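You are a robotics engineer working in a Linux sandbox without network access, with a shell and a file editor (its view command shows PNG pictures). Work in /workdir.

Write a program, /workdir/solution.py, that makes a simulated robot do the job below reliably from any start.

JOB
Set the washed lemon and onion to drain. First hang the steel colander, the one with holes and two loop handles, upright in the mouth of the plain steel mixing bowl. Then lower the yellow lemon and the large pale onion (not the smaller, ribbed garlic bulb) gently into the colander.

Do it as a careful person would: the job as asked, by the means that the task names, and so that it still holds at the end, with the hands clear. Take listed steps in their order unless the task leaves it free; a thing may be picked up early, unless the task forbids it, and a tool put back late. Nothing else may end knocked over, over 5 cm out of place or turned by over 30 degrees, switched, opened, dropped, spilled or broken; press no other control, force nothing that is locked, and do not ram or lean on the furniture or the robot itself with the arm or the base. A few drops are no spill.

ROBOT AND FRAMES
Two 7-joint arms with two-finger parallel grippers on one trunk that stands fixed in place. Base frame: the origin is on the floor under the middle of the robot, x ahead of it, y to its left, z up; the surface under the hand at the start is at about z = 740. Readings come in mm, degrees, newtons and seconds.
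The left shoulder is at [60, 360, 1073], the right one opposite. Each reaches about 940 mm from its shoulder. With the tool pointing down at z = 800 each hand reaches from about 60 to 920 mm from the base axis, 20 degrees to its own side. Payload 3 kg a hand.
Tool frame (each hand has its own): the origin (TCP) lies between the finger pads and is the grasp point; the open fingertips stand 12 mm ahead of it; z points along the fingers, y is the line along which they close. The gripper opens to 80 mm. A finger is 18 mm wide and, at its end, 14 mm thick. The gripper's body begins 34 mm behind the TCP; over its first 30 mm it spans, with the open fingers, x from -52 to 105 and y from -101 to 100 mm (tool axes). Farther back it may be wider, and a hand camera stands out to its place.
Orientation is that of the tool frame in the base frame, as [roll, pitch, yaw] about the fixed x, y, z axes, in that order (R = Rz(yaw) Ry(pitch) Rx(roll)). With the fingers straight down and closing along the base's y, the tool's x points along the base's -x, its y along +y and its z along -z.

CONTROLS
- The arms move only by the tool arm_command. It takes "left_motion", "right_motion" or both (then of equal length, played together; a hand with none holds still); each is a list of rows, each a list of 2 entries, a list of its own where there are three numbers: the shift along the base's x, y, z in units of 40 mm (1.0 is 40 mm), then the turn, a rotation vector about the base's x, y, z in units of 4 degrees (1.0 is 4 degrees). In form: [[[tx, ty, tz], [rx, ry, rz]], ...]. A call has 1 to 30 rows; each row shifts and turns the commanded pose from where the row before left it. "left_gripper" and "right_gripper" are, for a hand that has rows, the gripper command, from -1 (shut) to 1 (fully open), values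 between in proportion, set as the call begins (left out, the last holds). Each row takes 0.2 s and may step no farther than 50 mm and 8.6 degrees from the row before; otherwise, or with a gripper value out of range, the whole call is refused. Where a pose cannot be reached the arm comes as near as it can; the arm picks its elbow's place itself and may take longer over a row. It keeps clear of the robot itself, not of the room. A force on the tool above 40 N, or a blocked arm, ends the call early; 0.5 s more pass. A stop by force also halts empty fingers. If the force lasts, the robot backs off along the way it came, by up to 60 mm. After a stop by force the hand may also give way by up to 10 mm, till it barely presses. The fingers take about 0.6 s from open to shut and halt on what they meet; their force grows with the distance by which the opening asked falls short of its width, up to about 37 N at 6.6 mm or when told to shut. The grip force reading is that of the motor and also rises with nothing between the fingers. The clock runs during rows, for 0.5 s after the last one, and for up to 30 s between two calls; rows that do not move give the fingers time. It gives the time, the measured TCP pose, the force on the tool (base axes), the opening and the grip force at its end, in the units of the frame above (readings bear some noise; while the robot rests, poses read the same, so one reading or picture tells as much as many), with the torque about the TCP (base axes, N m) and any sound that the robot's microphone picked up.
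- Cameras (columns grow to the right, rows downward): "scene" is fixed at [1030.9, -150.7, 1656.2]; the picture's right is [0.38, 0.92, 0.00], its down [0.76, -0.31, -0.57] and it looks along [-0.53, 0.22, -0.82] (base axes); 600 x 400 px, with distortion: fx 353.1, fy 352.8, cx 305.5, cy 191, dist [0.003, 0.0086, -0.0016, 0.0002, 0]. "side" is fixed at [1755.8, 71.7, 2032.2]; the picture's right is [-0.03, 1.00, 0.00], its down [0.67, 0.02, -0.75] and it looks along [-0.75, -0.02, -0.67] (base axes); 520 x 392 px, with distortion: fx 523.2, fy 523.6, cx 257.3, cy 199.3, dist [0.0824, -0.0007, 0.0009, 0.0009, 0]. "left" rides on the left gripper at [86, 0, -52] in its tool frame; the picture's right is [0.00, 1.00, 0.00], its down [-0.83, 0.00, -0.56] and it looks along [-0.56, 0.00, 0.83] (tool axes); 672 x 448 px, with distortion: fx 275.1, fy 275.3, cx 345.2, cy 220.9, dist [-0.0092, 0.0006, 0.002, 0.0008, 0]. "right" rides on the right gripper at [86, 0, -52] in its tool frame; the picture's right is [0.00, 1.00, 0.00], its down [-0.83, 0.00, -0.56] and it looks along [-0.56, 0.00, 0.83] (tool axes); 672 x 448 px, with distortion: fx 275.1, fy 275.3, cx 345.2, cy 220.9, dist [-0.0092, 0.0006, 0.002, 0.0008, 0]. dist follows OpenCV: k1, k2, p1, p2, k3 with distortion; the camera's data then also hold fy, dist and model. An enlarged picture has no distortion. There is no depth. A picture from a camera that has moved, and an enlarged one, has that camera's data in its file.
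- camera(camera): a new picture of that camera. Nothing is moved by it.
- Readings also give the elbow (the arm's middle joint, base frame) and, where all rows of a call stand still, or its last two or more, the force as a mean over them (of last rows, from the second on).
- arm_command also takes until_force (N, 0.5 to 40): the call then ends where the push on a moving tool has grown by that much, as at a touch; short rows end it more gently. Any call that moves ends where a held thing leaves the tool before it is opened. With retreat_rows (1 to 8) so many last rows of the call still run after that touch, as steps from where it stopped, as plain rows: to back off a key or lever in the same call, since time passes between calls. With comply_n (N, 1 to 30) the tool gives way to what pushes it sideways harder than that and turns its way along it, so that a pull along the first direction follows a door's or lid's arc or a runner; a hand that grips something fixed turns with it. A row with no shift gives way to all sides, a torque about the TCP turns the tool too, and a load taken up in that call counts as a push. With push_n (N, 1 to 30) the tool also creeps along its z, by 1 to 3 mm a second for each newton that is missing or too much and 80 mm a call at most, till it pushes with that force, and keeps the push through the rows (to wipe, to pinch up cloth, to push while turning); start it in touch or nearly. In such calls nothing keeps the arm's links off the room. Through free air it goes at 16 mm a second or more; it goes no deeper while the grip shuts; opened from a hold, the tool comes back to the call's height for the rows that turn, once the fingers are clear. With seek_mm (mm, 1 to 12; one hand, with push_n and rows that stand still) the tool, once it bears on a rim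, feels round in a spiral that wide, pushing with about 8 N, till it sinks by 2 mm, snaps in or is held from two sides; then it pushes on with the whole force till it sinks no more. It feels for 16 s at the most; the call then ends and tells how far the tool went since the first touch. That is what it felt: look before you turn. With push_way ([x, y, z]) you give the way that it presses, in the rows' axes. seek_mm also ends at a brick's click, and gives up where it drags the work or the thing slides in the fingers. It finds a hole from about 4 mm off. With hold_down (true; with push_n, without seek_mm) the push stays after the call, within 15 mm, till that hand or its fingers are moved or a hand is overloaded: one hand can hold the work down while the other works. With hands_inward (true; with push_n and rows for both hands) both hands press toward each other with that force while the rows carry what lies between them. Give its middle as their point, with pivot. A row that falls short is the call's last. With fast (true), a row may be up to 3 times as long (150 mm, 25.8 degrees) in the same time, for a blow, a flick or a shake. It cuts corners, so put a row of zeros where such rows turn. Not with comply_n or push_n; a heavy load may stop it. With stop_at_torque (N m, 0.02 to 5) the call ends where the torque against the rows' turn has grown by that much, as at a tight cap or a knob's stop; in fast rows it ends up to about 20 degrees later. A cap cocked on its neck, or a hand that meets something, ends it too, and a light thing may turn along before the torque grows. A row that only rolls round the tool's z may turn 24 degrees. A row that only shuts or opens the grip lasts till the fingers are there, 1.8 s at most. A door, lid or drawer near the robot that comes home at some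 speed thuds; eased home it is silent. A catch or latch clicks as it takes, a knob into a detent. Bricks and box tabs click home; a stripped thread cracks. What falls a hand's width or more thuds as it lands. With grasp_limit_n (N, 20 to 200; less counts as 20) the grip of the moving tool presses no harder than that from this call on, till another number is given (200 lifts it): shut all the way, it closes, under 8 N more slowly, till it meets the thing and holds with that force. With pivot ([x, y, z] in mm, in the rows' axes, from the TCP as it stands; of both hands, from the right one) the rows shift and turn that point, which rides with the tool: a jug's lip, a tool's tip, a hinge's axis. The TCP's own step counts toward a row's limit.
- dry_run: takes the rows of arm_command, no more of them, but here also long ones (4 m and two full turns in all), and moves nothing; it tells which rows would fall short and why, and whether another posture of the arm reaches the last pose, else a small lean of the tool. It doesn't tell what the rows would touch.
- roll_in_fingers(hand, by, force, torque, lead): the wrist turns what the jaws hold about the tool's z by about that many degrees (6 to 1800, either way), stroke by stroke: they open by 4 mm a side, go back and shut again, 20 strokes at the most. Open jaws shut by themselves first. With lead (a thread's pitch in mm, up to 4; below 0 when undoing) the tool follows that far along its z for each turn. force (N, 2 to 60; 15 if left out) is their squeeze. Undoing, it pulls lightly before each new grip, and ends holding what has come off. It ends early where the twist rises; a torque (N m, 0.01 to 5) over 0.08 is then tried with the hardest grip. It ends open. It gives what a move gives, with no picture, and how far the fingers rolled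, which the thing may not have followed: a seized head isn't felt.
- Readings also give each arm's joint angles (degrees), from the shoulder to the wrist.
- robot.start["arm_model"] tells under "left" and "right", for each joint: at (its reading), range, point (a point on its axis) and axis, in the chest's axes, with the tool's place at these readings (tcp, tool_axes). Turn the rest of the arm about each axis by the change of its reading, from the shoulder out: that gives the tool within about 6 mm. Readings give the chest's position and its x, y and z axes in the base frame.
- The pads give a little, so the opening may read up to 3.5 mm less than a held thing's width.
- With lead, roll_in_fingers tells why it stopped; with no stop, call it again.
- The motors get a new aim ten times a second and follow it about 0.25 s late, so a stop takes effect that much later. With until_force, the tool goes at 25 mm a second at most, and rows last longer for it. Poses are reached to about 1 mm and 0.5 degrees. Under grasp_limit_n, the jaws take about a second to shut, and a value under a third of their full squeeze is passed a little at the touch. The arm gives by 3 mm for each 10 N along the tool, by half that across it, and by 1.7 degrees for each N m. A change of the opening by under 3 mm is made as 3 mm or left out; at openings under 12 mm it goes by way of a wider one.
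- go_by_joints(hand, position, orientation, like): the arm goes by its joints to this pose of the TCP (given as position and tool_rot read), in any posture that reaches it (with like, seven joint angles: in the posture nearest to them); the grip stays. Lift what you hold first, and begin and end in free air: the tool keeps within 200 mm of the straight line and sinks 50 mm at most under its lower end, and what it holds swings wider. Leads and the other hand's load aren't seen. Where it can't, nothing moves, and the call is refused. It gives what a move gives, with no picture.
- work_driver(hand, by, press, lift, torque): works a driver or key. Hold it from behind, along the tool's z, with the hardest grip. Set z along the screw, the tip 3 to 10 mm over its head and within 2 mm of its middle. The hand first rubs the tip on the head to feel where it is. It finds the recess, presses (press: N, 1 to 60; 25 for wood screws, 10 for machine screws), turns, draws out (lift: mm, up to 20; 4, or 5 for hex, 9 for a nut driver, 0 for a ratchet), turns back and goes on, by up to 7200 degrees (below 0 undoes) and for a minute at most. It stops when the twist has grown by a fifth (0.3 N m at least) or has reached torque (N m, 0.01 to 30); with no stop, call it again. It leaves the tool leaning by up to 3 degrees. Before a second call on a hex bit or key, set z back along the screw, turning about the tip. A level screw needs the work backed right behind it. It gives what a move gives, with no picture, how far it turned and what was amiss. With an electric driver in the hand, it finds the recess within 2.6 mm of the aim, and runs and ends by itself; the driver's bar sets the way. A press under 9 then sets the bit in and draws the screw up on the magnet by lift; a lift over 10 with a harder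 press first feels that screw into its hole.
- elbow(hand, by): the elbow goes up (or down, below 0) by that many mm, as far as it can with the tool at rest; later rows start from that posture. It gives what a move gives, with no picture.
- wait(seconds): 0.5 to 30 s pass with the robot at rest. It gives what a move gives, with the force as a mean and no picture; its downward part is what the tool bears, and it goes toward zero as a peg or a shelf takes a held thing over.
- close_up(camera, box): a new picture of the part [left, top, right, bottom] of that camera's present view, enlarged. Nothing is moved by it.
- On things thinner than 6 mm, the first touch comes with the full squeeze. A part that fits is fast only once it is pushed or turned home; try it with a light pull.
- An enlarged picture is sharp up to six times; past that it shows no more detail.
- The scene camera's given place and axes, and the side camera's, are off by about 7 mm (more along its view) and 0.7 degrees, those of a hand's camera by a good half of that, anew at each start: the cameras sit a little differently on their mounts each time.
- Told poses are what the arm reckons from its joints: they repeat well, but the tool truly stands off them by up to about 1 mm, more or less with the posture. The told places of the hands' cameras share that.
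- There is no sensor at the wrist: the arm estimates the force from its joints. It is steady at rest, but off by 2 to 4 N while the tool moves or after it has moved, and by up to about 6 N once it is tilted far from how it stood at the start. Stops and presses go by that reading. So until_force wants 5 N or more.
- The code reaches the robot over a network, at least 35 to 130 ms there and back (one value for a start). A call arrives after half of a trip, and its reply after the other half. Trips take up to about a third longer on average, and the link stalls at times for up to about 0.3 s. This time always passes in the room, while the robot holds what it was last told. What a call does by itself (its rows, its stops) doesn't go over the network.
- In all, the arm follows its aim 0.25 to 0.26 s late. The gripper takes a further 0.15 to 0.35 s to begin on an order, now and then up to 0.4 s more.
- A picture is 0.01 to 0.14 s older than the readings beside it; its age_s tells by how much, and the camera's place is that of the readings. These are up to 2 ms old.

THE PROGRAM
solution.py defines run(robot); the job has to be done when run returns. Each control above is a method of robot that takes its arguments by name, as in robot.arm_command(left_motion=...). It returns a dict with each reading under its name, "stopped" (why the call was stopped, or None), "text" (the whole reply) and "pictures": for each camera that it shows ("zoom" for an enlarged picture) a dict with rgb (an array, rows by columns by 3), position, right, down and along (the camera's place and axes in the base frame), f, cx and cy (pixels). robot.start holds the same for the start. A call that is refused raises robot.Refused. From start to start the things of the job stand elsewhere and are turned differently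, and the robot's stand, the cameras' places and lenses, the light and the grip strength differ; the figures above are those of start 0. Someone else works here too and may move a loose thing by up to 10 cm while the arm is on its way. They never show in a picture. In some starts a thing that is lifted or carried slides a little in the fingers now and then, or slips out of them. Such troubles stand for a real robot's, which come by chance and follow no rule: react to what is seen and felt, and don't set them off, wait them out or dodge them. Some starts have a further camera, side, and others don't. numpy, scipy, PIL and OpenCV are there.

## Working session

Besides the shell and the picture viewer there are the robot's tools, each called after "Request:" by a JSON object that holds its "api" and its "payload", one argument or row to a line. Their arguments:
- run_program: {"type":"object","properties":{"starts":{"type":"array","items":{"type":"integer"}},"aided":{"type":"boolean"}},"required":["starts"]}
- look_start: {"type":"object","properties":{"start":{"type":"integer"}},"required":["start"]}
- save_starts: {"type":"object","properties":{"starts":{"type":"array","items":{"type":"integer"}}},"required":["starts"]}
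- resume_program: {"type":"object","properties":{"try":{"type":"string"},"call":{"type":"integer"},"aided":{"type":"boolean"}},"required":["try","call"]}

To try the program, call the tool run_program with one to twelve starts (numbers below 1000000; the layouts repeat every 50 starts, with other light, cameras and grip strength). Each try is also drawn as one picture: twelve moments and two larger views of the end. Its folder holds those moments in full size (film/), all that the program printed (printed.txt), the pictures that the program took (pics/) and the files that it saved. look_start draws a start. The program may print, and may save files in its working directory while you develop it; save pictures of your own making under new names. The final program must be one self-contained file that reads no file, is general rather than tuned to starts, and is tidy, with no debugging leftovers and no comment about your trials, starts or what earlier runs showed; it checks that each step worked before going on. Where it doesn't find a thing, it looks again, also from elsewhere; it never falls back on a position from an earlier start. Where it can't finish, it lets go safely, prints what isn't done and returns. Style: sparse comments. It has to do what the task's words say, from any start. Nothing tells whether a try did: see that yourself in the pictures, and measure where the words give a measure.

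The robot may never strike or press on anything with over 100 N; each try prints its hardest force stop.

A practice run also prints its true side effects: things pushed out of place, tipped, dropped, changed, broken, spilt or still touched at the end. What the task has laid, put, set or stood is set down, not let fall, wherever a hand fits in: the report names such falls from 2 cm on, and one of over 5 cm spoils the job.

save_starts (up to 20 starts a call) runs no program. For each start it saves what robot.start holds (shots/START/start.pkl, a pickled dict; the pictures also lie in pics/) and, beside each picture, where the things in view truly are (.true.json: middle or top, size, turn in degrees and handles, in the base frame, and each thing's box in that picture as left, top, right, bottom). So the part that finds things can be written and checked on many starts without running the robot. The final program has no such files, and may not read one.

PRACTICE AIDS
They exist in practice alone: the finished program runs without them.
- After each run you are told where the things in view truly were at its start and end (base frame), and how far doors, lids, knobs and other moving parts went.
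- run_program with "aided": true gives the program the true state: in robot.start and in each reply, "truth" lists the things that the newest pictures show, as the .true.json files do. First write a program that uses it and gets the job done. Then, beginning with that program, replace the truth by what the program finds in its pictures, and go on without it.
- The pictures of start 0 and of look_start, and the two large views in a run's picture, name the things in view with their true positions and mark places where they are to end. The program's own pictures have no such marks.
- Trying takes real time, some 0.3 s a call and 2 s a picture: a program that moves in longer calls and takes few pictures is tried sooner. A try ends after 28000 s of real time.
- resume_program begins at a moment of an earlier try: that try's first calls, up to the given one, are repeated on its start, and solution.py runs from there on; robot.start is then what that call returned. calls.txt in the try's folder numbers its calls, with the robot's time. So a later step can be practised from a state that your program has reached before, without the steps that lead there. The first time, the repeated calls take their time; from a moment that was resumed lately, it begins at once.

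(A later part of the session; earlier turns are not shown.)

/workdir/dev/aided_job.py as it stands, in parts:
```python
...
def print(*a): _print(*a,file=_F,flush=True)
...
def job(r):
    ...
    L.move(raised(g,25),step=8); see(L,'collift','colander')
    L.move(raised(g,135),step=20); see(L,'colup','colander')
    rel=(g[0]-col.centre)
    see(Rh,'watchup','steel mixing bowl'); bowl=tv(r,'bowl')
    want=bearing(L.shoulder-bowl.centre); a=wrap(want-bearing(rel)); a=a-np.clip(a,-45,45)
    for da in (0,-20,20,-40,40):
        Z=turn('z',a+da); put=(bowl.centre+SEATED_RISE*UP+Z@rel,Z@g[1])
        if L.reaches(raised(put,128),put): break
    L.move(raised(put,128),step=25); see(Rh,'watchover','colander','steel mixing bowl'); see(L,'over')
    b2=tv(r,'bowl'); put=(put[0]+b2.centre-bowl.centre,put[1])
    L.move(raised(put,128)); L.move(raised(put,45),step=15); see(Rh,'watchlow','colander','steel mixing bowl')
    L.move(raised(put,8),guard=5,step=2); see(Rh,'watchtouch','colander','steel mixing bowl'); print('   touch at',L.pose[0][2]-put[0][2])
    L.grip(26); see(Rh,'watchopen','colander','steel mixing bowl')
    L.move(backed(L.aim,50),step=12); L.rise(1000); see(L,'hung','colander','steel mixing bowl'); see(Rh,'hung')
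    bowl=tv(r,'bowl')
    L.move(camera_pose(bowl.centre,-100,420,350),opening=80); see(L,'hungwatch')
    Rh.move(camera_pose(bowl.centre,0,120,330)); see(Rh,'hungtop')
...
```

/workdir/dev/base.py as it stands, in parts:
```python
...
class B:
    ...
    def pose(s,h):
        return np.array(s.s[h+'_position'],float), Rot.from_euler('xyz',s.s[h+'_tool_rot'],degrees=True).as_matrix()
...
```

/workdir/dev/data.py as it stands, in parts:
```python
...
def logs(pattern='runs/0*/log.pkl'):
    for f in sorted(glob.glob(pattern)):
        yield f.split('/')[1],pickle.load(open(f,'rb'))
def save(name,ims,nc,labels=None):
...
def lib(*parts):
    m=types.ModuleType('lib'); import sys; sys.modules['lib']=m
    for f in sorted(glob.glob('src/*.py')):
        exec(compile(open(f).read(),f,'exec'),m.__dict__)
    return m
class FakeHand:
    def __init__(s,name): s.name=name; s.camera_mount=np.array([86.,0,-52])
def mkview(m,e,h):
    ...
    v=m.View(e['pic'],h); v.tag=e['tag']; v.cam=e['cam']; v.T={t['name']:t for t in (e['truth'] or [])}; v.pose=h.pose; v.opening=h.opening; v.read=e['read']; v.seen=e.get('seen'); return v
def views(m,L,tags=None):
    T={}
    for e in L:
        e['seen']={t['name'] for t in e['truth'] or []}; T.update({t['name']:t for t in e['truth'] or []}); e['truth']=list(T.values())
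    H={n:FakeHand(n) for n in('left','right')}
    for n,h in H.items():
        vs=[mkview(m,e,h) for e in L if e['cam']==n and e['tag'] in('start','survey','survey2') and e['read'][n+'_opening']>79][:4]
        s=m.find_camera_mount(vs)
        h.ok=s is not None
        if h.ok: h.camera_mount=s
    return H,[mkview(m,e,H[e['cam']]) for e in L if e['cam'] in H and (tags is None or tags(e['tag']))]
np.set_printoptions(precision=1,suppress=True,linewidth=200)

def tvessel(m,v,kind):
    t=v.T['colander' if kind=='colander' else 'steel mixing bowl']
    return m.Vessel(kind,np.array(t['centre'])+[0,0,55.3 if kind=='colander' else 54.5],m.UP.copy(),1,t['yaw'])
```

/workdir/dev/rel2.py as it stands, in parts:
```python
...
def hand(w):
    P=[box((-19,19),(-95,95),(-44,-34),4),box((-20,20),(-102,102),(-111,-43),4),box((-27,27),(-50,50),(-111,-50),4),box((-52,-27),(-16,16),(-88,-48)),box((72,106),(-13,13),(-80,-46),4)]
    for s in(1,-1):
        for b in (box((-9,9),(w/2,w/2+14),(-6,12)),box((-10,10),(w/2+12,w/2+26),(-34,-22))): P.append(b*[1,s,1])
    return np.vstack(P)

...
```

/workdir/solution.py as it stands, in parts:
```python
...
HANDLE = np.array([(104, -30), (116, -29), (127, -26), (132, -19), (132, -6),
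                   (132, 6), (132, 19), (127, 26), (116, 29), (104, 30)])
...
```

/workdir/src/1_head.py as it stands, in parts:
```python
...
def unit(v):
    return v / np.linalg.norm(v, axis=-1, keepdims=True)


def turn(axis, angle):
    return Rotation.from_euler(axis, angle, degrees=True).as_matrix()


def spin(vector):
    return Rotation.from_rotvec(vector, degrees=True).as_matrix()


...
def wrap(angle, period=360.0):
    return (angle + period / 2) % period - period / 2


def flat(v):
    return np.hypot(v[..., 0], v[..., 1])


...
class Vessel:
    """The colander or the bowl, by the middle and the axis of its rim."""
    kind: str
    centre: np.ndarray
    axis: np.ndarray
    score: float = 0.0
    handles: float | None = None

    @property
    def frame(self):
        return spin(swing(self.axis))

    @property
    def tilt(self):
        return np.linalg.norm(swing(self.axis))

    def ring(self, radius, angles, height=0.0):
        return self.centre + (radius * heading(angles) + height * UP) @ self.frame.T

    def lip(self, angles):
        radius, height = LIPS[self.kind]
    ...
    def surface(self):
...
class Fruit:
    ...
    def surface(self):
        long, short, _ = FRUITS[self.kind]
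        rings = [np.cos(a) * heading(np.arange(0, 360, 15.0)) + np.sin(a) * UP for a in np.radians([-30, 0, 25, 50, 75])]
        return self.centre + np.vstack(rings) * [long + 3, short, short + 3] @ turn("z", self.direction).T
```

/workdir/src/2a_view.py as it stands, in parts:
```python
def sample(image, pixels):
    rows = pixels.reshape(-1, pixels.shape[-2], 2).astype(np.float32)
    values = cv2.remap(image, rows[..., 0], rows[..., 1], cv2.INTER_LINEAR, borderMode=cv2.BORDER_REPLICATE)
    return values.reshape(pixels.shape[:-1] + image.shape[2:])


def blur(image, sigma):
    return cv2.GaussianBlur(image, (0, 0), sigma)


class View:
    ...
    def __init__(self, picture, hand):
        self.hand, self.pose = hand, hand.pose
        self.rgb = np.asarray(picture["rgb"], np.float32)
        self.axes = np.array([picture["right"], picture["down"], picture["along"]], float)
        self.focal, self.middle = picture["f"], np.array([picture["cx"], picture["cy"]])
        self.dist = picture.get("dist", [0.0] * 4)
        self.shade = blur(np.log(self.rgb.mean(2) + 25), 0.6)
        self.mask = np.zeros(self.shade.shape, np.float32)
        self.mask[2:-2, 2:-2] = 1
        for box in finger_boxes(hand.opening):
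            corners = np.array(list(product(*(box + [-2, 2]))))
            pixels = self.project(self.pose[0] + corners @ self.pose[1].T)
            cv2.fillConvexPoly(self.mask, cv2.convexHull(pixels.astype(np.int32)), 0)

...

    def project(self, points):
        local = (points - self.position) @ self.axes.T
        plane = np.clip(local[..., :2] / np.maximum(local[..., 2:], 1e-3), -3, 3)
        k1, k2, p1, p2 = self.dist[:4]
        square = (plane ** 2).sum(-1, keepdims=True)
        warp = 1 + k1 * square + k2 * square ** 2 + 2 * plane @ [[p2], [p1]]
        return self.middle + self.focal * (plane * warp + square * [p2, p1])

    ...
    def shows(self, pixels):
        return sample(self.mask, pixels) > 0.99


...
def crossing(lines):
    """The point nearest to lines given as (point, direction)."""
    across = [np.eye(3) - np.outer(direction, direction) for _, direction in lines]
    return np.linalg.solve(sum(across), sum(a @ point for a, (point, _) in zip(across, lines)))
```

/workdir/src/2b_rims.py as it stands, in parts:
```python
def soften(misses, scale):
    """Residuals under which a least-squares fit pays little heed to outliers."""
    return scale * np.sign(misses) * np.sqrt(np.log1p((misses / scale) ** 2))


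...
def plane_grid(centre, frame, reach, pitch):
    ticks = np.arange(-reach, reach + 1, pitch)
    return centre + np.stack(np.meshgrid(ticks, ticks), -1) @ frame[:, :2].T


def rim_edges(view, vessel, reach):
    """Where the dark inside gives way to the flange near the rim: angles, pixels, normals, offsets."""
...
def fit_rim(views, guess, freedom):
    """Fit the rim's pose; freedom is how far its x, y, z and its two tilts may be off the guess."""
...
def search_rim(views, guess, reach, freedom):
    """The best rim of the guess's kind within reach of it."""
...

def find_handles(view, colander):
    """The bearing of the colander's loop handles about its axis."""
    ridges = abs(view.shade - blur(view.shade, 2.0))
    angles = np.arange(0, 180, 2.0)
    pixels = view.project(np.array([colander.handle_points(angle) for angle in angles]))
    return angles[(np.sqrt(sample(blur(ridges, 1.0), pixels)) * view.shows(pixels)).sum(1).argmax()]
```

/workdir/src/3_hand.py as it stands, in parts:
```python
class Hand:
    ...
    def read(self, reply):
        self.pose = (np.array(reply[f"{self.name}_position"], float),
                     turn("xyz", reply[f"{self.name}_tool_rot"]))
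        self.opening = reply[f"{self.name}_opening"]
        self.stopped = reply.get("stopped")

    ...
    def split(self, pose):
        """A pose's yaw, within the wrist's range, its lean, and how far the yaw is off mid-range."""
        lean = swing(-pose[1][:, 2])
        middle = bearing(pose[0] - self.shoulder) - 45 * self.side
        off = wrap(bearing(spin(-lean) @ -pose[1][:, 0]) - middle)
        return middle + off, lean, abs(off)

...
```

```bash
cd /workdir && cat > /tmp/ba.py <<'EOF'
import sys,time; sys.path.insert(0,'dev')
from data import *
from scipy.optimize import least_squares
m=lib()
D=[]
for name,L in list(logs('runs/0[01][09]*/log.pkl')):
    H,V=views(m,L,lambda t:t in('start','survey','colapp130','colapp36','watch'))
    for n in H:
        obs=[]
        for v in V[:9]:
            if v.cam!=n: continue
            for kind in('colander','bowl'):
                if v.tag.startswith('colapp') and kind=='bowl': continue
                t=tvessel(m,v,kind)
                if m.rim_edges(v,t,4)[4]<0.25: continue
                f=m.fit_rim([v],t,np.array([10,10,4,2,2]))
                a,p,nn,off,sh=m.rim_edges(v,f,5)
                k=abs(off)<3
                if f.score>0.6: obs.append((v,v.axes.copy(),t,a[k],p[k],nn[k]))
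        v=obs[0][0]; ax=obs[0][1]@v.pose[1]
        pads=[(m.PAD_MIDDLE*[1,s,1]-H[n].camera_mount)@ax.T for s in(1,-1)]
        D.append((name,H[n],obs,ax,[p/p[2] for p in pads]))
def res1(g,x,d):
    name,h,obs,ax,pads=d
    R=m.spin(x); 
    h.camera_mount=m.crossing([(g[:3]*[1,s,1],m.unit(p@R@ax)) for s,p in zip((1,-1),pads)])
    m.LIPS['colander']=g[3:5]; m.LIPS['bowl']=g[5:7]
    out=[]
    for v,axes,t,a,p,nn in obs:
        v.axes=R@axes
        P=t.lip(a); rng=np.linalg.norm(P-v.position,axis=1)
        out.append(m.soften(((v.project(P)-p)*nn).sum(1)*np.minimum(1,rng/275),1.0))
    return np.r_[np.concatenate(out),x/0.4]
g0=np.array([0,45.3,2.7,101,-2,108.5,-2])
def res(z): return np.concatenate([res1(z[:7],z[7+3*i:10+3*i],d) for i,d in enumerate(D)]+[(z[:3]-g0[:3])*0.3])
r=least_squares(res,np.r_[g0,np.zeros(3*len(D))],max_nfev=8)
np.set_printoptions(precision=2)
print(r.x[:7],np.std(r.fun))
M=[]
for i,d in enumerate(D):
    e=res1(r.x[:7],r.x[7+3*i:10+3*i],d); M.append(np.r_[r.x[7+3*i:10+3*i],d[1].camera_mount-m.CAMERA_MOUNT])
    print(d[0],d[1].name,len(d[2]),M[-1],np.std(e).round(2))
print(np.mean(M,0),np.std(M,0))
pickle.dump({(d[0],d[1].name):(x[:3],x[3:]+m.CAMERA_MOUNT) for d,x in zip(D,M)},open('dev/calib.pkl','wb'))
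EOF
time python3 /tmp/ba.py
```

```text
[  0.84  44.78   1.63 101.33  -2.1  107.73  -3.32] 0.4629605486044324
009_start1 left 6 [ 0.35 -0.38 -0.52 -6.76 -2.85  5.59] 0.41
009_start1 right 5 [ 0.14 -0.36 -0.33 -0.12  1.23 -0.12] 0.36
010_start10 left 6 [ 0.32 -0.54 -0.13  6.41  3.73 -3.4 ] 0.4
010_start10 right 6 [-0.17  0.19  0.07  2.55  1.95 -1.49] 0.49
010_start13 left 5 [ 0.56  0.25  0.14  7.52  2.35 -6.83] 0.46
010_start13 right 6 [-0.02 -0.18  0.35  2.89 -0.77 -3.11] 0.44
010_start15 left 6 [ 0.   -0.99 -0.49  0.46  3.17  3.27] 0.58
010_start15 right 5 [ 0.36 -0.07 -0.02 -7.06  3.11  3.87] 0.39
010_start2 left 5 [ 0.15 -0.02 -0.18  0.82  2.95  6.51] 0.31
010_start2 right 5 [ 0.17 -0.01  0.04 -0.83  3.13 -4.69] 0.51
010_start21 left 8 [ 0.1   0.05  0.04  6.94 -2.77 -5.58] 0.58
010_start21 right 3 [ 0.27 -0.35  0.31 -4.87 -1.04  4.64] 0.46
010_start22 left 6 [ 0.26 -0.3   0.07  5.27  1.89 -6.44] 0.4
010_start22 right 6 [ 0.73  0.33 -0.54  0.22  3.11  2.19] 0.43
010_start26 left 6 [ 0.2  -0.04  0.26 -3.11 -1.39  1.24] 0.34
010_start26 right 5 [ 0.23  0.63 -0.11  2.45 -4.47 -7.93] 0.46
010_start4 left 5 [-0.04  0.12  0.4  -2.42 -3.69  9.69] 0.45
010_start4 right 5 [-0.03 -0.39  0.07  1.5   2.26  1.43] 0.46
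010_start6 left 6 [ 0.4  -0.25  0.33 -1.6   0.63  3.86] 0.39
010_start6 right 5 [ 0.4   0.1  -0.27 -1.03  0.16  4.36] 0.38
010_start8 left 5 [ 0.28  0.24 -0.16  5.5  -0.14 -6.25] 0.37
010_start8 right 5 [ 0.15  0.19 -0.36 -6.87 -0.62  3.81] 0.38
[ 0.22 -0.08 -0.05  0.36  0.54  0.21] [0.2  0.34 0.28 4.32 2.42 4.94]
real	0m13.196s
user	0m14.032s
sys	0m0.735s
```

```bash
cd /workdir && sed -i 's/PAD_MIDDLE = np.array(.*/PAD_MIDDLE = np.array([0.8, 44.8, 1.6])/; s/^LIPS = .*/LIPS = {"colander": (101.3, -2.1), "bowl": (107.7, -3.3)}/' src/1_head.py && python3 - <<'EOF'
s=open('src/2a_view.py').read()
s=s.replace('''        self.axes = np.array([picture["right"], picture["down"], picture["along"]], float)
''','''        self.told_axes = np.array([picture["right"], picture["down"], picture["along"]], float)
''').replace('''    def project(self''','''    @property
    def axes(self):
        return self.hand.camera_twist @ self.told_axes

    def project(self''')
open('src/2a_view.py','w').write(s)
s=open('dev/data.py').read()
s=s.replace("s.camera_mount=np.array([86.,0,-52])","s.camera_mount=np.array([86.,0,-52]); s.camera_twist=np.eye(3)")
s=s.replace("def views(m,L,tags=None):","CAL=pickle.load(open('dev/calib.pkl','rb'))\ndef views(m,L,tags=None,name=None):")
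s=s.replace("        if h.ok: h.camera_mount=s\n","        if h.ok: h.camera_mount=s\n        if (name,n) in CAL: h.camera_twist=m.spin(CAL[name,n][0]); h.camera_mount=CAL[name,n][1]\n")
open('dev/data.py','w').write(s)
EOF
cat > /tmp/a.py <<'EOF'
import sys,time; sys.path.insert(0,'dev')
from data import *
m=lib()
ims=[];lab=[]
for name,L in list(logs('runs/0[01][09]*/log.pkl')):
    H,V=views(m,L,lambda t:t in('survey','colapp130'),name)
    for v in V[:3]:
        if v.cam!='left': continue
        t=tvessel(m,v,'colander')
        for s in (0,180):
            g=m.plane_grid(t.ring(120,np.float64(t.handles+s),-2),m.turn('z',t.handles+s),40,0.33)
            im=m.sample(v.rgb,v.project(g))*1.2
            for x,y in m.HANDLE: cv2.circle(im,(int((x-80)/.33),int((y+40)/.33)),1,(255,0,0),-1)
            ims.append(im); lab.append(name[4:]+v.tag)
save('a',ims[:32],8,lab)
EOF
python3 /tmp/a.py
```

```text
(no output)
```

View /workdir/view/a.png

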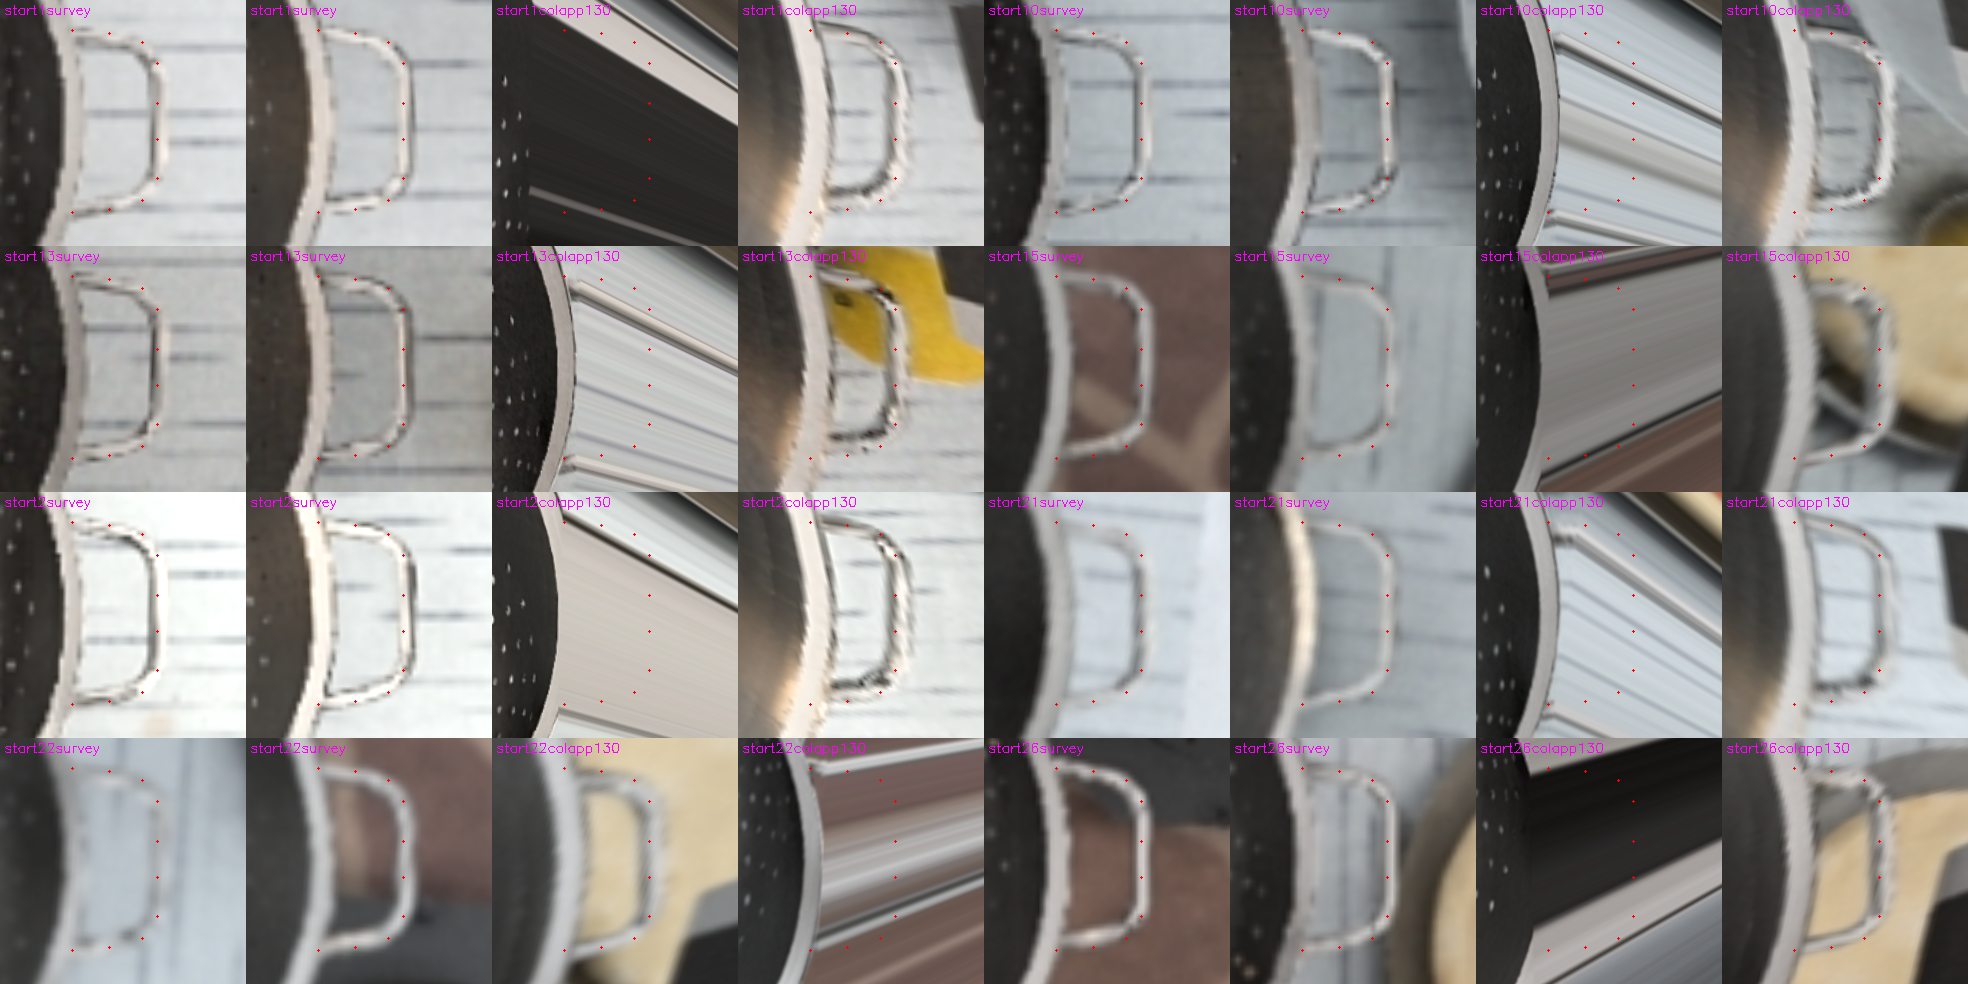

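```bash
cd /workdir && python3 - <<'EOF'
s=open('src/2b_rims.py').read()
a=s.index('def find_handles')
s=s[:a]+'''def find_handles(views, colander):
    """The bearing of the colander's wire handles about its axis."""
    steps = np.linspace(0.7, len(HANDLE) - 1.7, 30)
    wire = np.stack([np.interp(steps, range(len(HANDLE)), column) for column in HANDLE.T], -1)
    normals = unit(np.gradient(wire, axis=0))[:, ::-1] * [-1, 1]
    strips = wire[:, None] + np.arange(-4, 5)[:, None] * normals[:, None]
    strips = np.dstack([strips, np.full(strips.shape[:2], -2.0)])
    angles = np.arange(0, 360, 2.0)
    points = colander.centre + np.array([strips @ (colander.frame @ turn("z", angle)).T for angle in angles])
    scores = 0
    for view in views:
        pixels = view.project(points)
        colours = sample(np.log(view.rgb + 25), pixels)
        ridges = np.linalg.norm(2 * colours[:, :, 2:-2] - colours[:, :, :-4] - colours[:, :, 4:], axis=-1).max(2)
        shown = view.shows(pixels).all(2)
        ridges = np.log(ridges + 0.02)
        scores = scores + ((np.minimum(ridges - np.median(ridges[shown]), 1.5)) * shown).sum(1)
    scores = scores[:90] + scores[90:]
    DEBUG['h'] = scores
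    return angles[scores.argmax()]


def floor_pattern(view, vessel):
    """The contrast of the dots on a vessel's floor."""
    floor = plane_grid(vessel.centre - 92 * vessel.axis, vessel.frame, 20, 1.0)
    shade = sample(view.shade, view.project(floor))
    return np.std(shade - blur(shade, 3))
DEBUG={}
'''
open('src/2b_rims.py','w').write(s)
EOF
cat > /tmp/a.py <<'EOF'
import sys,time; sys.path.insert(0,'dev')
from data import *
m=lib()
F=np.array([50,50,3,.1,.1])
def chroma(v,f):
    P=np.vstack([f.ring(r,np.arange(0,360,10.)) for r in (60,75,90)]); px=v.project(P); c=np.log(m.sample(v.rgb,px)[v.shows(px)]+25)
    return np.median(c[:,0]-c[:,2]), np.exp(np.median(c))-25
for name,L in list(logs('runs/0[01][09]*/log.pkl')):
    H,V=views(m,L,lambda t:t in('start','survey'),name)
    out=[]
    for v in V:
        kind='colander' if v.cam=='left' else 'bowl'
        t=tvessel(m,v,kind); sh=m.rim_edges(v,t,4)[4]
        if sh<0.6: continue
        f=m.fit_rim([v],t,F)
        o=m.search_rim([v],m.replace(t,kind='bowl' if kind=='colander' else 'colander'),30,F)
        s=''
        if kind=='colander':
            hs=m.wrap(m.find_handles([v],f)-t.handles,180); sc=m.DEBUG['h']; k=sc.argmax(); s=f'h{hs:.0f} {sc.max():.0f}/{np.roll(sc,-k)[8:-8].max():.0f}'
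        out.append(f"{v.tag[:3]}{kind[0]} sh{sh:.2f} {f.score:.2f}/{o.score:.2f} dots{100*m.floor_pattern(v,f):.1f} c{chroma(v,f)[0]:.2f} {s}")
    print(name[4:],' | '.join(out))
EOF
python3 /tmp/a.py
```

```text
start1 stac sh0.84 1.00/0.57 dots6.6 c0.06 h0 89/22 | surc sh1.00 1.00/0.35 dots4.7 c0.06 h0 88/37 | surb sh1.00 1.00/0.38 dots0.4 c0.04 
start10 stab sh0.86 1.00/0.40 dots0.2 c0.01  | stac sh0.88 1.00/0.57 dots6.7 c0.02 h0 88/20 | surc sh1.00 1.00/0.34 dots4.6 c0.02 h0 88/23 | surb sh1.00 1.00/0.38 dots0.2 c0.01 
start13 stab sh0.79 1.00/0.97 dots0.3 c0.03  | stac sh0.66 1.00/0.65 dots9.9 c0.07 h0 88/15 | surc sh1.00 1.00/0.42 dots5.1 c0.08 h0 87/39 | surb sh1.00 1.00/0.41 dots0.3 c0.03 
start15 stac sh0.62 1.00/0.61 dots5.3 c0.03 h0 45/19 | surc sh1.00 1.00/0.40 dots2.5 c0.03 h-2 89/25 | surb sh1.00 1.00/0.39 dots0.5 c0.04 
start2 surc sh1.00 1.00/0.36 dots5.9 c0.07 h0 89/28 | surb sh1.00 1.00/0.38 dots0.5 c0.05 
start21 stac sh1.00 1.00/0.39 dots2.9 c0.02 h0 82/21 | surc sh1.00 1.00/0.36 dots2.0 c0.01 h0 80/24 | surb sh1.00 1.00/0.40 dots0.2 c-0.00 
start22 stab sh0.72 1.00/0.47 dots0.3 c0.00  | stac sh0.91 1.00/0.43 dots3.1 c0.00 h0 44/21 | surc sh1.00 1.00/0.36 dots1.9 c0.01 h0 79/33 | surb sh1.00 1.00/0.39 dots0.2 c0.00 
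start26 stac sh0.89 1.00/0.52 dots4.4 c0.04 h2 44/37 | surc sh1.00 1.00/0.40 dots2.7 c0.04 h0 88/28 | surb sh1.00 1.00/0.37 dots0.2 c-0.04 
start4 surc sh1.00 1.00/0.36 dots2.5 c-0.00 h0 79/30 | surb sh1.00 1.00/0.38 dots0.2 c0.04 
start6 stab sh0.68 1.00/0.51 dots0.7 c0.04  | stac sh0.62 1.00/0.59 dots5.8 c0.05 h2 78/19 | surc sh1.00 1.00/0.36 dots2.7 c0.05 h0 84/19 | surb sh0.96 1.00/0.42 dots0.5 c0.04 
start8 stac sh0.73 1.00/0.65 dots6.6 c0.04 h0 88/20 | surc sh1.00 1.00/0.48 dots2.8 c0.05 h0 89/23 | surb sh1.00 1.00/0.41 dots0.3 c0.00 
```

```bash
cd /workdir && cat > src/2b_rims.py <<'EOF'
def soften(misses, scale):
    """Residuals under which a least-squares fit pays little heed to outliers."""
    return scale * np.sign(misses) * np.sqrt(np.log1p((misses / scale) ** 2))


def peaks(scores, count, spacing):
    """(row, column) of the highest local maxima."""
    tops = np.argwhere(scores == cv2.dilate(scores, np.ones((spacing, spacing), np.uint8)))
    return tops[np.argsort(-scores[tuple(tops.T)])[:count]]


def plane_grid(centre, frame, reach, pitch):
    ticks = np.arange(-reach, reach + pitch / 2, pitch)
    return centre + np.stack(np.meshgrid(ticks, ticks), -1) @ frame[:, :2].T


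def rim_edges(view, vessel, reach):
    """Where the dark inside gives way to the flange, within reach of the expected rim.

    Gives the angles round the rim, the pixels and their normals, and the share of the rim in view.
    Offsets along the normals count in pixels, or in mm where those are the larger.
    """
    angles = np.arange(0, 360, 3.0)
    before, pixels, after = (view.project(vessel.lip(angles + step)) for step in (-1, 0, 1))
    along = unit(after - before + 1e-9)
    sizes = np.clip(view.focal / ((vessel.lip(angles) - view.position) @ view.axes[2]), 1, 4)[:, None]
    normals = along[:, ::-1] * [-1, 1]
    offsets = np.arange(-reach - 1, reach + 1.1, 0.5)
    lines = pixels[:, None] + offsets[:, None] * (normals * sizes)[:, None]
    shade = np.median([sample(view.shade, lines + step * along[:, None]) for step in (-4, -2, 0, 2, 4)], 0)
    slope, offsets = shade[:, 4:] - shade[:, :-4], offsets[2:-2]
    best = (np.sqrt(np.maximum(slope, 0)) * np.exp(-(offsets / reach) ** 2 / 2)).argmax(1)
    shown = view.shows(lines).all(1)
    found = shown & (slope[np.arange(len(best)), best] > 0.1)
    pixels = pixels + offsets[best, None] * normals * sizes
    return angles[found], pixels[found], (normals / sizes)[found], shown.mean()


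def rim_misses(views, edges, vessel):
    return np.concatenate([((view.project(vessel.lip(angles)) - pixels) * normals).sum(1)
                           for view, (angles, pixels, normals, _) in zip(views, edges)])


def fit_rim(views, guess, freedom):
    """Fit the rim's pose; freedom is how far its x, y, z and its two tilts may be off the guess."""
    def posed(change):
        return replace(guess, centre=guess.centre + change[:3], axis=spin([*change[3:], 0]) @ guess.axis)

    def misses(change):
        return np.r_[soften(rim_misses(views, edges, posed(change)), reach / 4) / 3, change / freedom]

    change = np.zeros(5)
    for reach in (12, 8, 5, 4):
        edges = [rim_edges(view, posed(change), reach) for view in views]
        change = least_squares(misses, change, max_nfev=8).x
    vessel = posed(change)
    edges = [rim_edges(view, vessel, 5) for view in views]
    shown = sum(edge[3] for edge in edges)
    vessel.score = (abs(rim_misses(views, edges, vessel)) < 1.4).sum() / 120 / max(shown, 0.2)
    DEBUG['shown'] = shown
    return vessel


def is_steel(view, vessel):
    """Whether the vessel's inside is grey."""
    pixels = view.project(np.vstack([vessel.ring(radius, np.arange(0, 360, 6.0)) for radius in (70, 80, 90)]))
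    colours = np.log(sample(view.rgb, pixels)[view.shows(pixels)] + 25)
    return len(colours) > 0 and np.median(np.ptp(colours, axis=1)) < 0.17


def search_rim(views, guess, reach, freedom):
    """Steel rims of the guess's kind within reach of it, the best first."""
    radius = LIPS[guess.kind][0]
    grid = plane_grid(guess.centre, guess.frame, reach + 120, 2.0)
    spokes = plane_grid(np.zeros(3), np.eye(3), 120, 2.0)[..., :2]
    ring = np.exp(-((flat(spokes) - radius) / 2.5) ** 2)
    ring /= ring.sum()
    votes = shown = 0
    for view in views:
        pixels = view.project(grid)
        shade, mask = blur(sample(view.shade, pixels), 0.8), view.shows(pixels).astype(np.float32)
        slopes = np.gradient(shade)[::-1]
        weight = mask / (np.hypot(*slopes) + 0.05)
        votes = votes + sum(cv2.filter2D(slopes[i] * weight, -1, ring * spokes[..., i] / radius) for i in (0, 1))
        shown = shown + cv2.filter2D(mask, -1, ring)
    scores = (votes / (shown + 0.25))[60:-60, 60:-60]
    places = [grid[row + 60, column + 60] for row, column in peaks(scores, 4, 15)]
    fits = [fit_rim(views, replace(guess, centre=place), freedom) for place in places]
    return sorted((fit for fit in fits if is_steel(views[0], fit)), key=lambda fit: -fit.score)


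def find_handles(views, colander):
    """The bearing of the colander's wire handles about its axis."""
    steps = np.linspace(0.7, len(HANDLE) - 1.7, 30)
    wire = np.stack([np.interp(steps, range(len(HANDLE)), column) for column in HANDLE.T], -1)
    normals = unit(np.gradient(wire, axis=0))[:, ::-1] * [-1, 1]
    strips = wire[:, None] + np.arange(-4, 5)[:, None] * normals[:, None]
    strips = np.dstack([strips, np.full(strips.shape[:2], -2.0)])
    angles = np.arange(0, 360, 2.0)
    points = colander.centre + np.array([strips @ (colander.frame @ turn("z", angle)).T for angle in angles])
    scores = 0
    for view in views:
        pixels = view.project(points)
        colours = sample(np.log(view.rgb + 25), pixels)
        bends = 2 * colours[:, :, 2:-2] - colours[:, :, :-4] - colours[:, :, 4:]
        ridges = np.log(np.linalg.norm(bends, axis=-1).max(2) + 0.02)
        scores = scores + (np.minimum(ridges - np.median(ridges), 1.5) * view.shows(pixels).all(2)).sum(1)
    return angles[(scores[:90] + scores[90:]).argmax()]


def has_holes(view, vessel):
    floor = plane_grid(vessel.centre - 92 * vessel.axis, vessel.frame, 20, 1.0)
    shade = sample(view.shade, view.project(floor))
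    return np.std(shade - blur(shade, 3)) > 0.012
DEBUG={}
EOF
cat > /tmp/a.py <<'EOF'
import sys,time; sys.path.insert(0,'dev')
from data import *
m=lib()
F=np.array([50,50,.5,.1,.1])
for name,L in list(logs('runs/0[01][09]*/log.pkl')):
    H,V=views(m,L,lambda t:t in('colapp130','colapp36','colapp0','pinched','over','watchup','watchover'),name)
    out=[]
    for v in V[:10]:
        kind='colander' if v.tag[:3] in('col','pin') else 'bowl'
        t=tvessel(m,v,kind)
        if v.tag in('over','watchover'):
            px=v.project(tvessel(m,v,'colander').surface()[:90*7]); px=px[(abs(px)<1500).all(1)]
            cv2.fillConvexPoly(v.mask,cv2.convexHull(px.astype(np.int32)),0)
        w=m.fit_rim([v],m.replace(t,centre=t.centre+[40,-35,0]),F)
        f=m.fit_rim([v],m.replace(t,centre=t.centre+[3,-3,0]),F); sh=m.DEBUG['shown']
        g=m.search_rim([v],m.replace(t,centre=t.centre+[60,-50,0]),130,F)
        out.append(f"{v.tag[-5:]} {(f.centre-t.centre)[:2]} {f.score:.2f}/{w.score:.2f} sh{sh:.2f} {'ok' if g and np.linalg.norm(g[0].centre-t.centre)<5 else 'BAD'}")
    print(name[4:],' | '.join(out))
EOF
python3 /tmp/a.py
```

```text
start1 pp130 [-0.5  0.2] 0.98/0.05 sh0.83 ok | app36 [-0.8  0.2] 0.82/0.17 sh0.42 ok | lapp0 [-1.3  2.2] 0.55/0.08 sh0.28 ok | nched [-10.1  -6.4] 0.50/0.24 sh0.22 BAD | tchup [ 0.2 -0.5] 0.93/0.93 sh1.00 ok | hover [ 0.2 -1.1] 0.85/0.85 sh0.68 ok | over [-0.9  1.1] 0.89/0.00 sh0.30 BAD
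start10 pp130 [-0.6 -0.1] 1.00/0.09 sh1.00 ok | app36 [-0.7 -0.2] 0.89/0.19 sh0.53 ok | lapp0 [-0.8  0.7] 0.69/0.32 sh0.45 ok | nched [-8.7 -3.8] 0.61/0.36 sh0.34 BAD | tchup [ 2.  -0.7] 0.97/0.97 sh1.00 ok | hover [ 1.8 -0.8] 0.84/0.11 sh0.68 ok | over [-1.3  0.4] 0.98/0.00 sh0.38 ok
start13 pp130 [-0.9  0.1] 0.98/0.10 sh1.00 ok | app36 [-1.   0.5] 0.86/0.13 sh0.53 ok | lapp0 [-1.5  1.2] 0.80/0.41 sh0.46 ok | nched [-9.2 -3.4] 0.52/0.36 sh0.37 ok | tchup [ 0.1 -0. ] 0.88/0.88 sh1.00 ok | hover [-0.1  0.1] 0.88/0.88 sh1.00 ok | over [-1.1 -0.2] 0.97/0.07 sh0.91 ok
start15 pp130 [0.4 0.7] 0.97/0.12 sh0.92 ok | app36 [0.2 0.6] 0.89/0.13 sh0.46 ok | lapp0 [-1.4  0.6] 0.87/0.25 sh0.32 ok | nched [-0.2  0.7] 0.85/0.21 sh0.23 BAD | tchup [-0.2 -0.2] 0.90/0.90 sh1.00 ok | hover [-0.7  1.9] 0.83/0.03 sh0.68 ok | over [-3.6  3.8] 0.74/0.00 sh0.38 BAD
start2 pp130 [-0.4  0. ] 0.98/0.07 sh0.92 ok | app36 [-0.5 -0.3] 0.86/0.15 sh0.47 ok | lapp0 [-1.   1.5] 0.45/0.00 sh0.32 ok | nched [-8.8 -5.4] 0.40/0.11 sh0.21 BAD | tchup [-0.2  0.9] 0.89/0.89 sh1.00 ok | hover [-0.3  0.9] 0.83/0.09 sh0.68 ok | over [-0.7  0.4] 1.00/0.00 sh0.33 ok
start21 pp130 [-0.4 -0.5] 1.00/0.13 sh1.00 ok | app36 [-0.2 -0.4] 0.97/0.07 sh0.91 ok | pp130 [-0.7 -0.6] 1.00/0.13 sh1.00 ok | app36 [-1.3 -0.3] 0.87/0.17 sh0.52 ok | lapp0 [-1.5 -0.1] 0.75/0.29 sh0.42 ok | nched [-7.2 -6.9] 0.49/0.17 sh0.33 BAD | tchup [-0.9 -0.7] 0.88/0.88 sh1.00 ok | hover [-0.9 -0.9] 0.83/0.83 sh0.68 ok | over [-1.8 -0.1] 0.98/0.00 sh0.40 ok
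start22 pp130 [-0.3  0.1] 0.97/0.08 sh1.00 ok | app36 [-0.3  0.1] 0.92/0.14 sh0.53 ok | lapp0 [-0.5  0.7] 0.87/0.25 sh0.45 ok | nched [-2.5  1.1] 0.82/0.29 sh0.33 ok | tchup [ 0.8 -0.2] 0.99/0.99 sh1.00 ok | hover [ 0.3 -0.2] 0.86/0.86 sh0.68 ok | over [-0.6 -0. ] 0.90/0.00 sh0.42 BAD
start26 pp130 [-0.1 -0.1] 0.96/0.07 sh0.87 ok | app36 [-0.6 -0.3] 1.00/0.26 sh0.47 ok | lapp0 [-1.2  0.1] 0.84/0.39 sh0.36 ok | nched [3.1 5.5] 0.88/0.23 sh0.28 BAD | tchup [1.3 0.6] 1.00/1.00 sh1.00 ok | hover [0.5 1.3] 0.83/0.84 sh0.68 ok | over [-1.   0.4] 0.95/0.00 sh0.31 BAD
start4 pp130 [-0.7  0.1] 0.98/0.07 sh0.88 ok | app36 [-1.1  0.4] 0.81/0.21 sh0.43 ok | lapp0 [-1.2  2.7] 0.52/0.04 sh0.24 ok | nched [-10.3  -6.8] 0.33/0.00 sh0.14 BAD | tchup [ 0.3 -1.5] 0.99/0.99 sh1.00 ok | hover [-0. -2.] 0.99/0.12 sh0.68 ok | over [-0.8 -0.1] 1.00/0.00 sh0.34 ok
start6 pp130 [-0.4  0.4] 0.97/0.07 sh0.88 ok | app36 [-0.7 -0. ] 0.85/0.09 sh0.45 ok | lapp0 [-0.5  2.8] 0.68/0.23 sh0.34 ok | nched [-0.2  2.6] 0.58/0.40 sh0.26 BAD | tchup [ 0.2 -0.4] 1.00/1.00 sh1.00 ok | hover [0.2 1.1] 0.82/0.02 sh0.66 ok | over [-0.3  0.7] 1.00/0.00 sh0.33 BAD
start8 pp130 [0.  0.3] 1.00/0.11 sh0.95 ok | app36 [-0.3  0.4] 0.83/0.09 sh0.50 ok | lapp0 [-1.  1.] 0.74/0.38 sh0.44 ok | nched [-8.5 -4.7] 0.58/0.42 sh0.33 BAD | tchup [-0.1 -0.3] 0.88/0.88 sh1.00 ok | hover [ 0.1 -0.7] 0.83/0.83 sh0.68 ok | over [-0.2  0.5] 0.98/0.00 sh0.36 BAD
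```

```bash
cd /workdir && cat >> dev/data.py <<'EOF'
def draw(v,P,im=None,c=(255,0,0)):
    im=v.rgb.copy() if im is None else im
    for p in v.project(P):
        if abs(p).max()<2000: cv2.circle(im,(int(p[0]+.5),int(p[1]+.5)),0,c,-1)
    return im
EOF
cat > /tmp/a.py <<'EOF'
import sys,time; sys.path.insert(0,'dev')
from data import *
m=lib()
ims=[];lab=[]
for name,L in list(logs('runs/0[01][09]*/log.pkl')):
    if '13' in name[4:]: continue
    H,V=views(m,L,None,name)
    D={(v.tag,v.cam[0]):v for v in V}
    out=[]
    for keys,F in ((['watchover r'],[15,15,15,8,8]),(['watchlow r'],[15,15,15,8,8]),(['hung r'],[8,8,2,8,8]),(['hungtop r'],[8,8,2,8,8]),(['hungtop r','hungwatch l'],[8,8,2,8,8]),(['onionin r','onionin l'],[8,8,2,8,8])):
        vs=[D.get(tuple(k.split())) for k in keys]
        if None in vs: continue
        t=tvessel(m,vs[0],'colander'); tt=vs[0].T['colander']
        g=t if 'watch' in keys[0] else m.Vessel('colander',tvessel(m,vs[0],'bowl').centre+[0,0,14],m.UP)
        f=m.search_rim(vs,g,24,np.array(F))
        if not f: out.append('none'); continue
        f=f[0]
        out.append(f"{keys[0][-7:]} {(f.centre-55.3*f.axis-tt['centre'])} t{f.tilt:.1f}/{tt['tilt']} {f.score:.2f}")
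        if len(ims)<12:
            for v in vs[-1:]: ims.append(draw(v,f.lip(np.arange(0,360,3.)))); lab.append(name+keys[-1])
    print(name[4:],' | '.join(out))
save('a',ims,3,lab)
EOF
python3 /tmp/a.py
```

```text
start1 hover r [-0.3  3.4 -2.2] t0.3/0 0.79 | chlow r [-0.5  3.3 -2.5] t0.2/0 0.74 | hung r [ 0.6 -0.3 -0.6] t4.2/4 0.88 | ngtop r [ 0.7 -0.3 -0.3] t4.1/4 1.00 | ngtop r [ 0.5 -0.2 -0.7] t4.1/4 1.00 | none
start10 hover r [ 1.4  0.4 -0.2] t0.3/0 0.82 | chlow r [ 1.5  2.1 -1.5] t0.5/0 0.78 | hung r [ 1.9  0.5 -0.1] t4.8/5 0.88 | ngtop r [0.2 0.3 0.2] t4.8/5 1.00 | ngtop r [0.2 0.1 0.3] t4.9/5 0.98 | none
start15 hover r [-3.2  9.  -0.5] t3.4/1 0.88 | chlow r [-1.9 10.8 -3.3] t3.7/1 0.91 | hung r [-0.8  0.8 -0.5] t3.7/5 0.88 | ngtop r [-0.3 -1.  -0.6] t4.4/5 1.00 | ngtop r [ 0.6 -0.9 -1.3] t4.7/5 0.82 | none
start2 hover r [-0.   4.8 -2. ] t0.3/0 0.79 | chlow r [-0.5  4.1 -3.5] t0.1/0 0.74 | hung r [-0.2  1.8 -0.4] t4.2/4 0.88 | ngtop r [-0.3  0.2 -0.4] t4.4/4 1.00 | ngtop r [-0.2  0.3 -0.9] t4.3/4 1.00 | none
start21 hover r [-0.8  3.9 -3.3] t1.1/1 0.81 | chlow r [-1.8  5.7 -4.9] t1.1/1 0.70 | hung r [-1.  -0.2 -0.7] t4.1/4 0.88 | ngtop r [-0.4 -0.2 -1. ] t4.8/4 1.00 | ngtop r [-0.6 -0.  -0.6] t5.1/4 1.00 | none
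start22 hover r [-0.7  6.6  0.9] t3.0/1 0.83 | chlow r [-0.5  8.5 -2. ] t3.4/1 0.90 | hung r [ 0.   0.6 -0.2] t3.7/4 0.91 | ngtop r [-1.  -0.1 -0.2] t4.1/4 1.00 | ngtop r [-1.   0.1 -0.5] t4.7/4 0.98 | none
start26 hover r [0.1 6.7 0.5] t2.9/0 0.87 | chlow r [ 0.6  5.6 -0.9] t1.6/0 0.81 | hung r [0.5 1.6 0.3] t5.6/6 0.88 | ngtop r [-1.   0.   0.2] t5.3/6 1.00 | ngtop r [ 0.6 -0.7 -2.7] t6.1/6 0.47 | ionin r [-0.2 -0.1  0.3] t2.6/3 1.00
start4 hover r [-0.7  0.3 -1. ] t0.3/0 0.82 | chlow r [-0.1  1.6 -2.3] t0.5/0 0.78 | hung r [ -0.5 -10.3   1.7] t5.7/5 0.88 | ngtop r [-3.4 -0.4  1. ] t5.2/5 0.80 | ngtop r [-0.3 -0.5 -0.4] t4.8/5 1.00 | none
start6 hover r [-0.6  5.5 -2.5] t0.9/1 0.83 | chlow r [-0.3  6.4 -4.1] t1.2/1 0.73 | hung r [ 0.4  1.7 -0.7] t4.9/5 0.88 | ngtop r [-3.9  0.5  0.2] t3.4/5 0.76 | ngtop r [-0.   0.6 -1.5] t5.1/5 1.00 | none
start8 hover r [ 0.   1.9 -2. ] t0.4/0 0.78 | chlow r [-0.9  2.4 -2.9] t0.5/0 0.78 | hung r [-0.4  0.2 -0.4] t5.3/5 0.88 | ngtop r [-3.4 -0.2  0.9] t4.7/5 0.80 | ngtop r [-0.2 -0.1 -0.7] t5.1/5 1.00 | none
```

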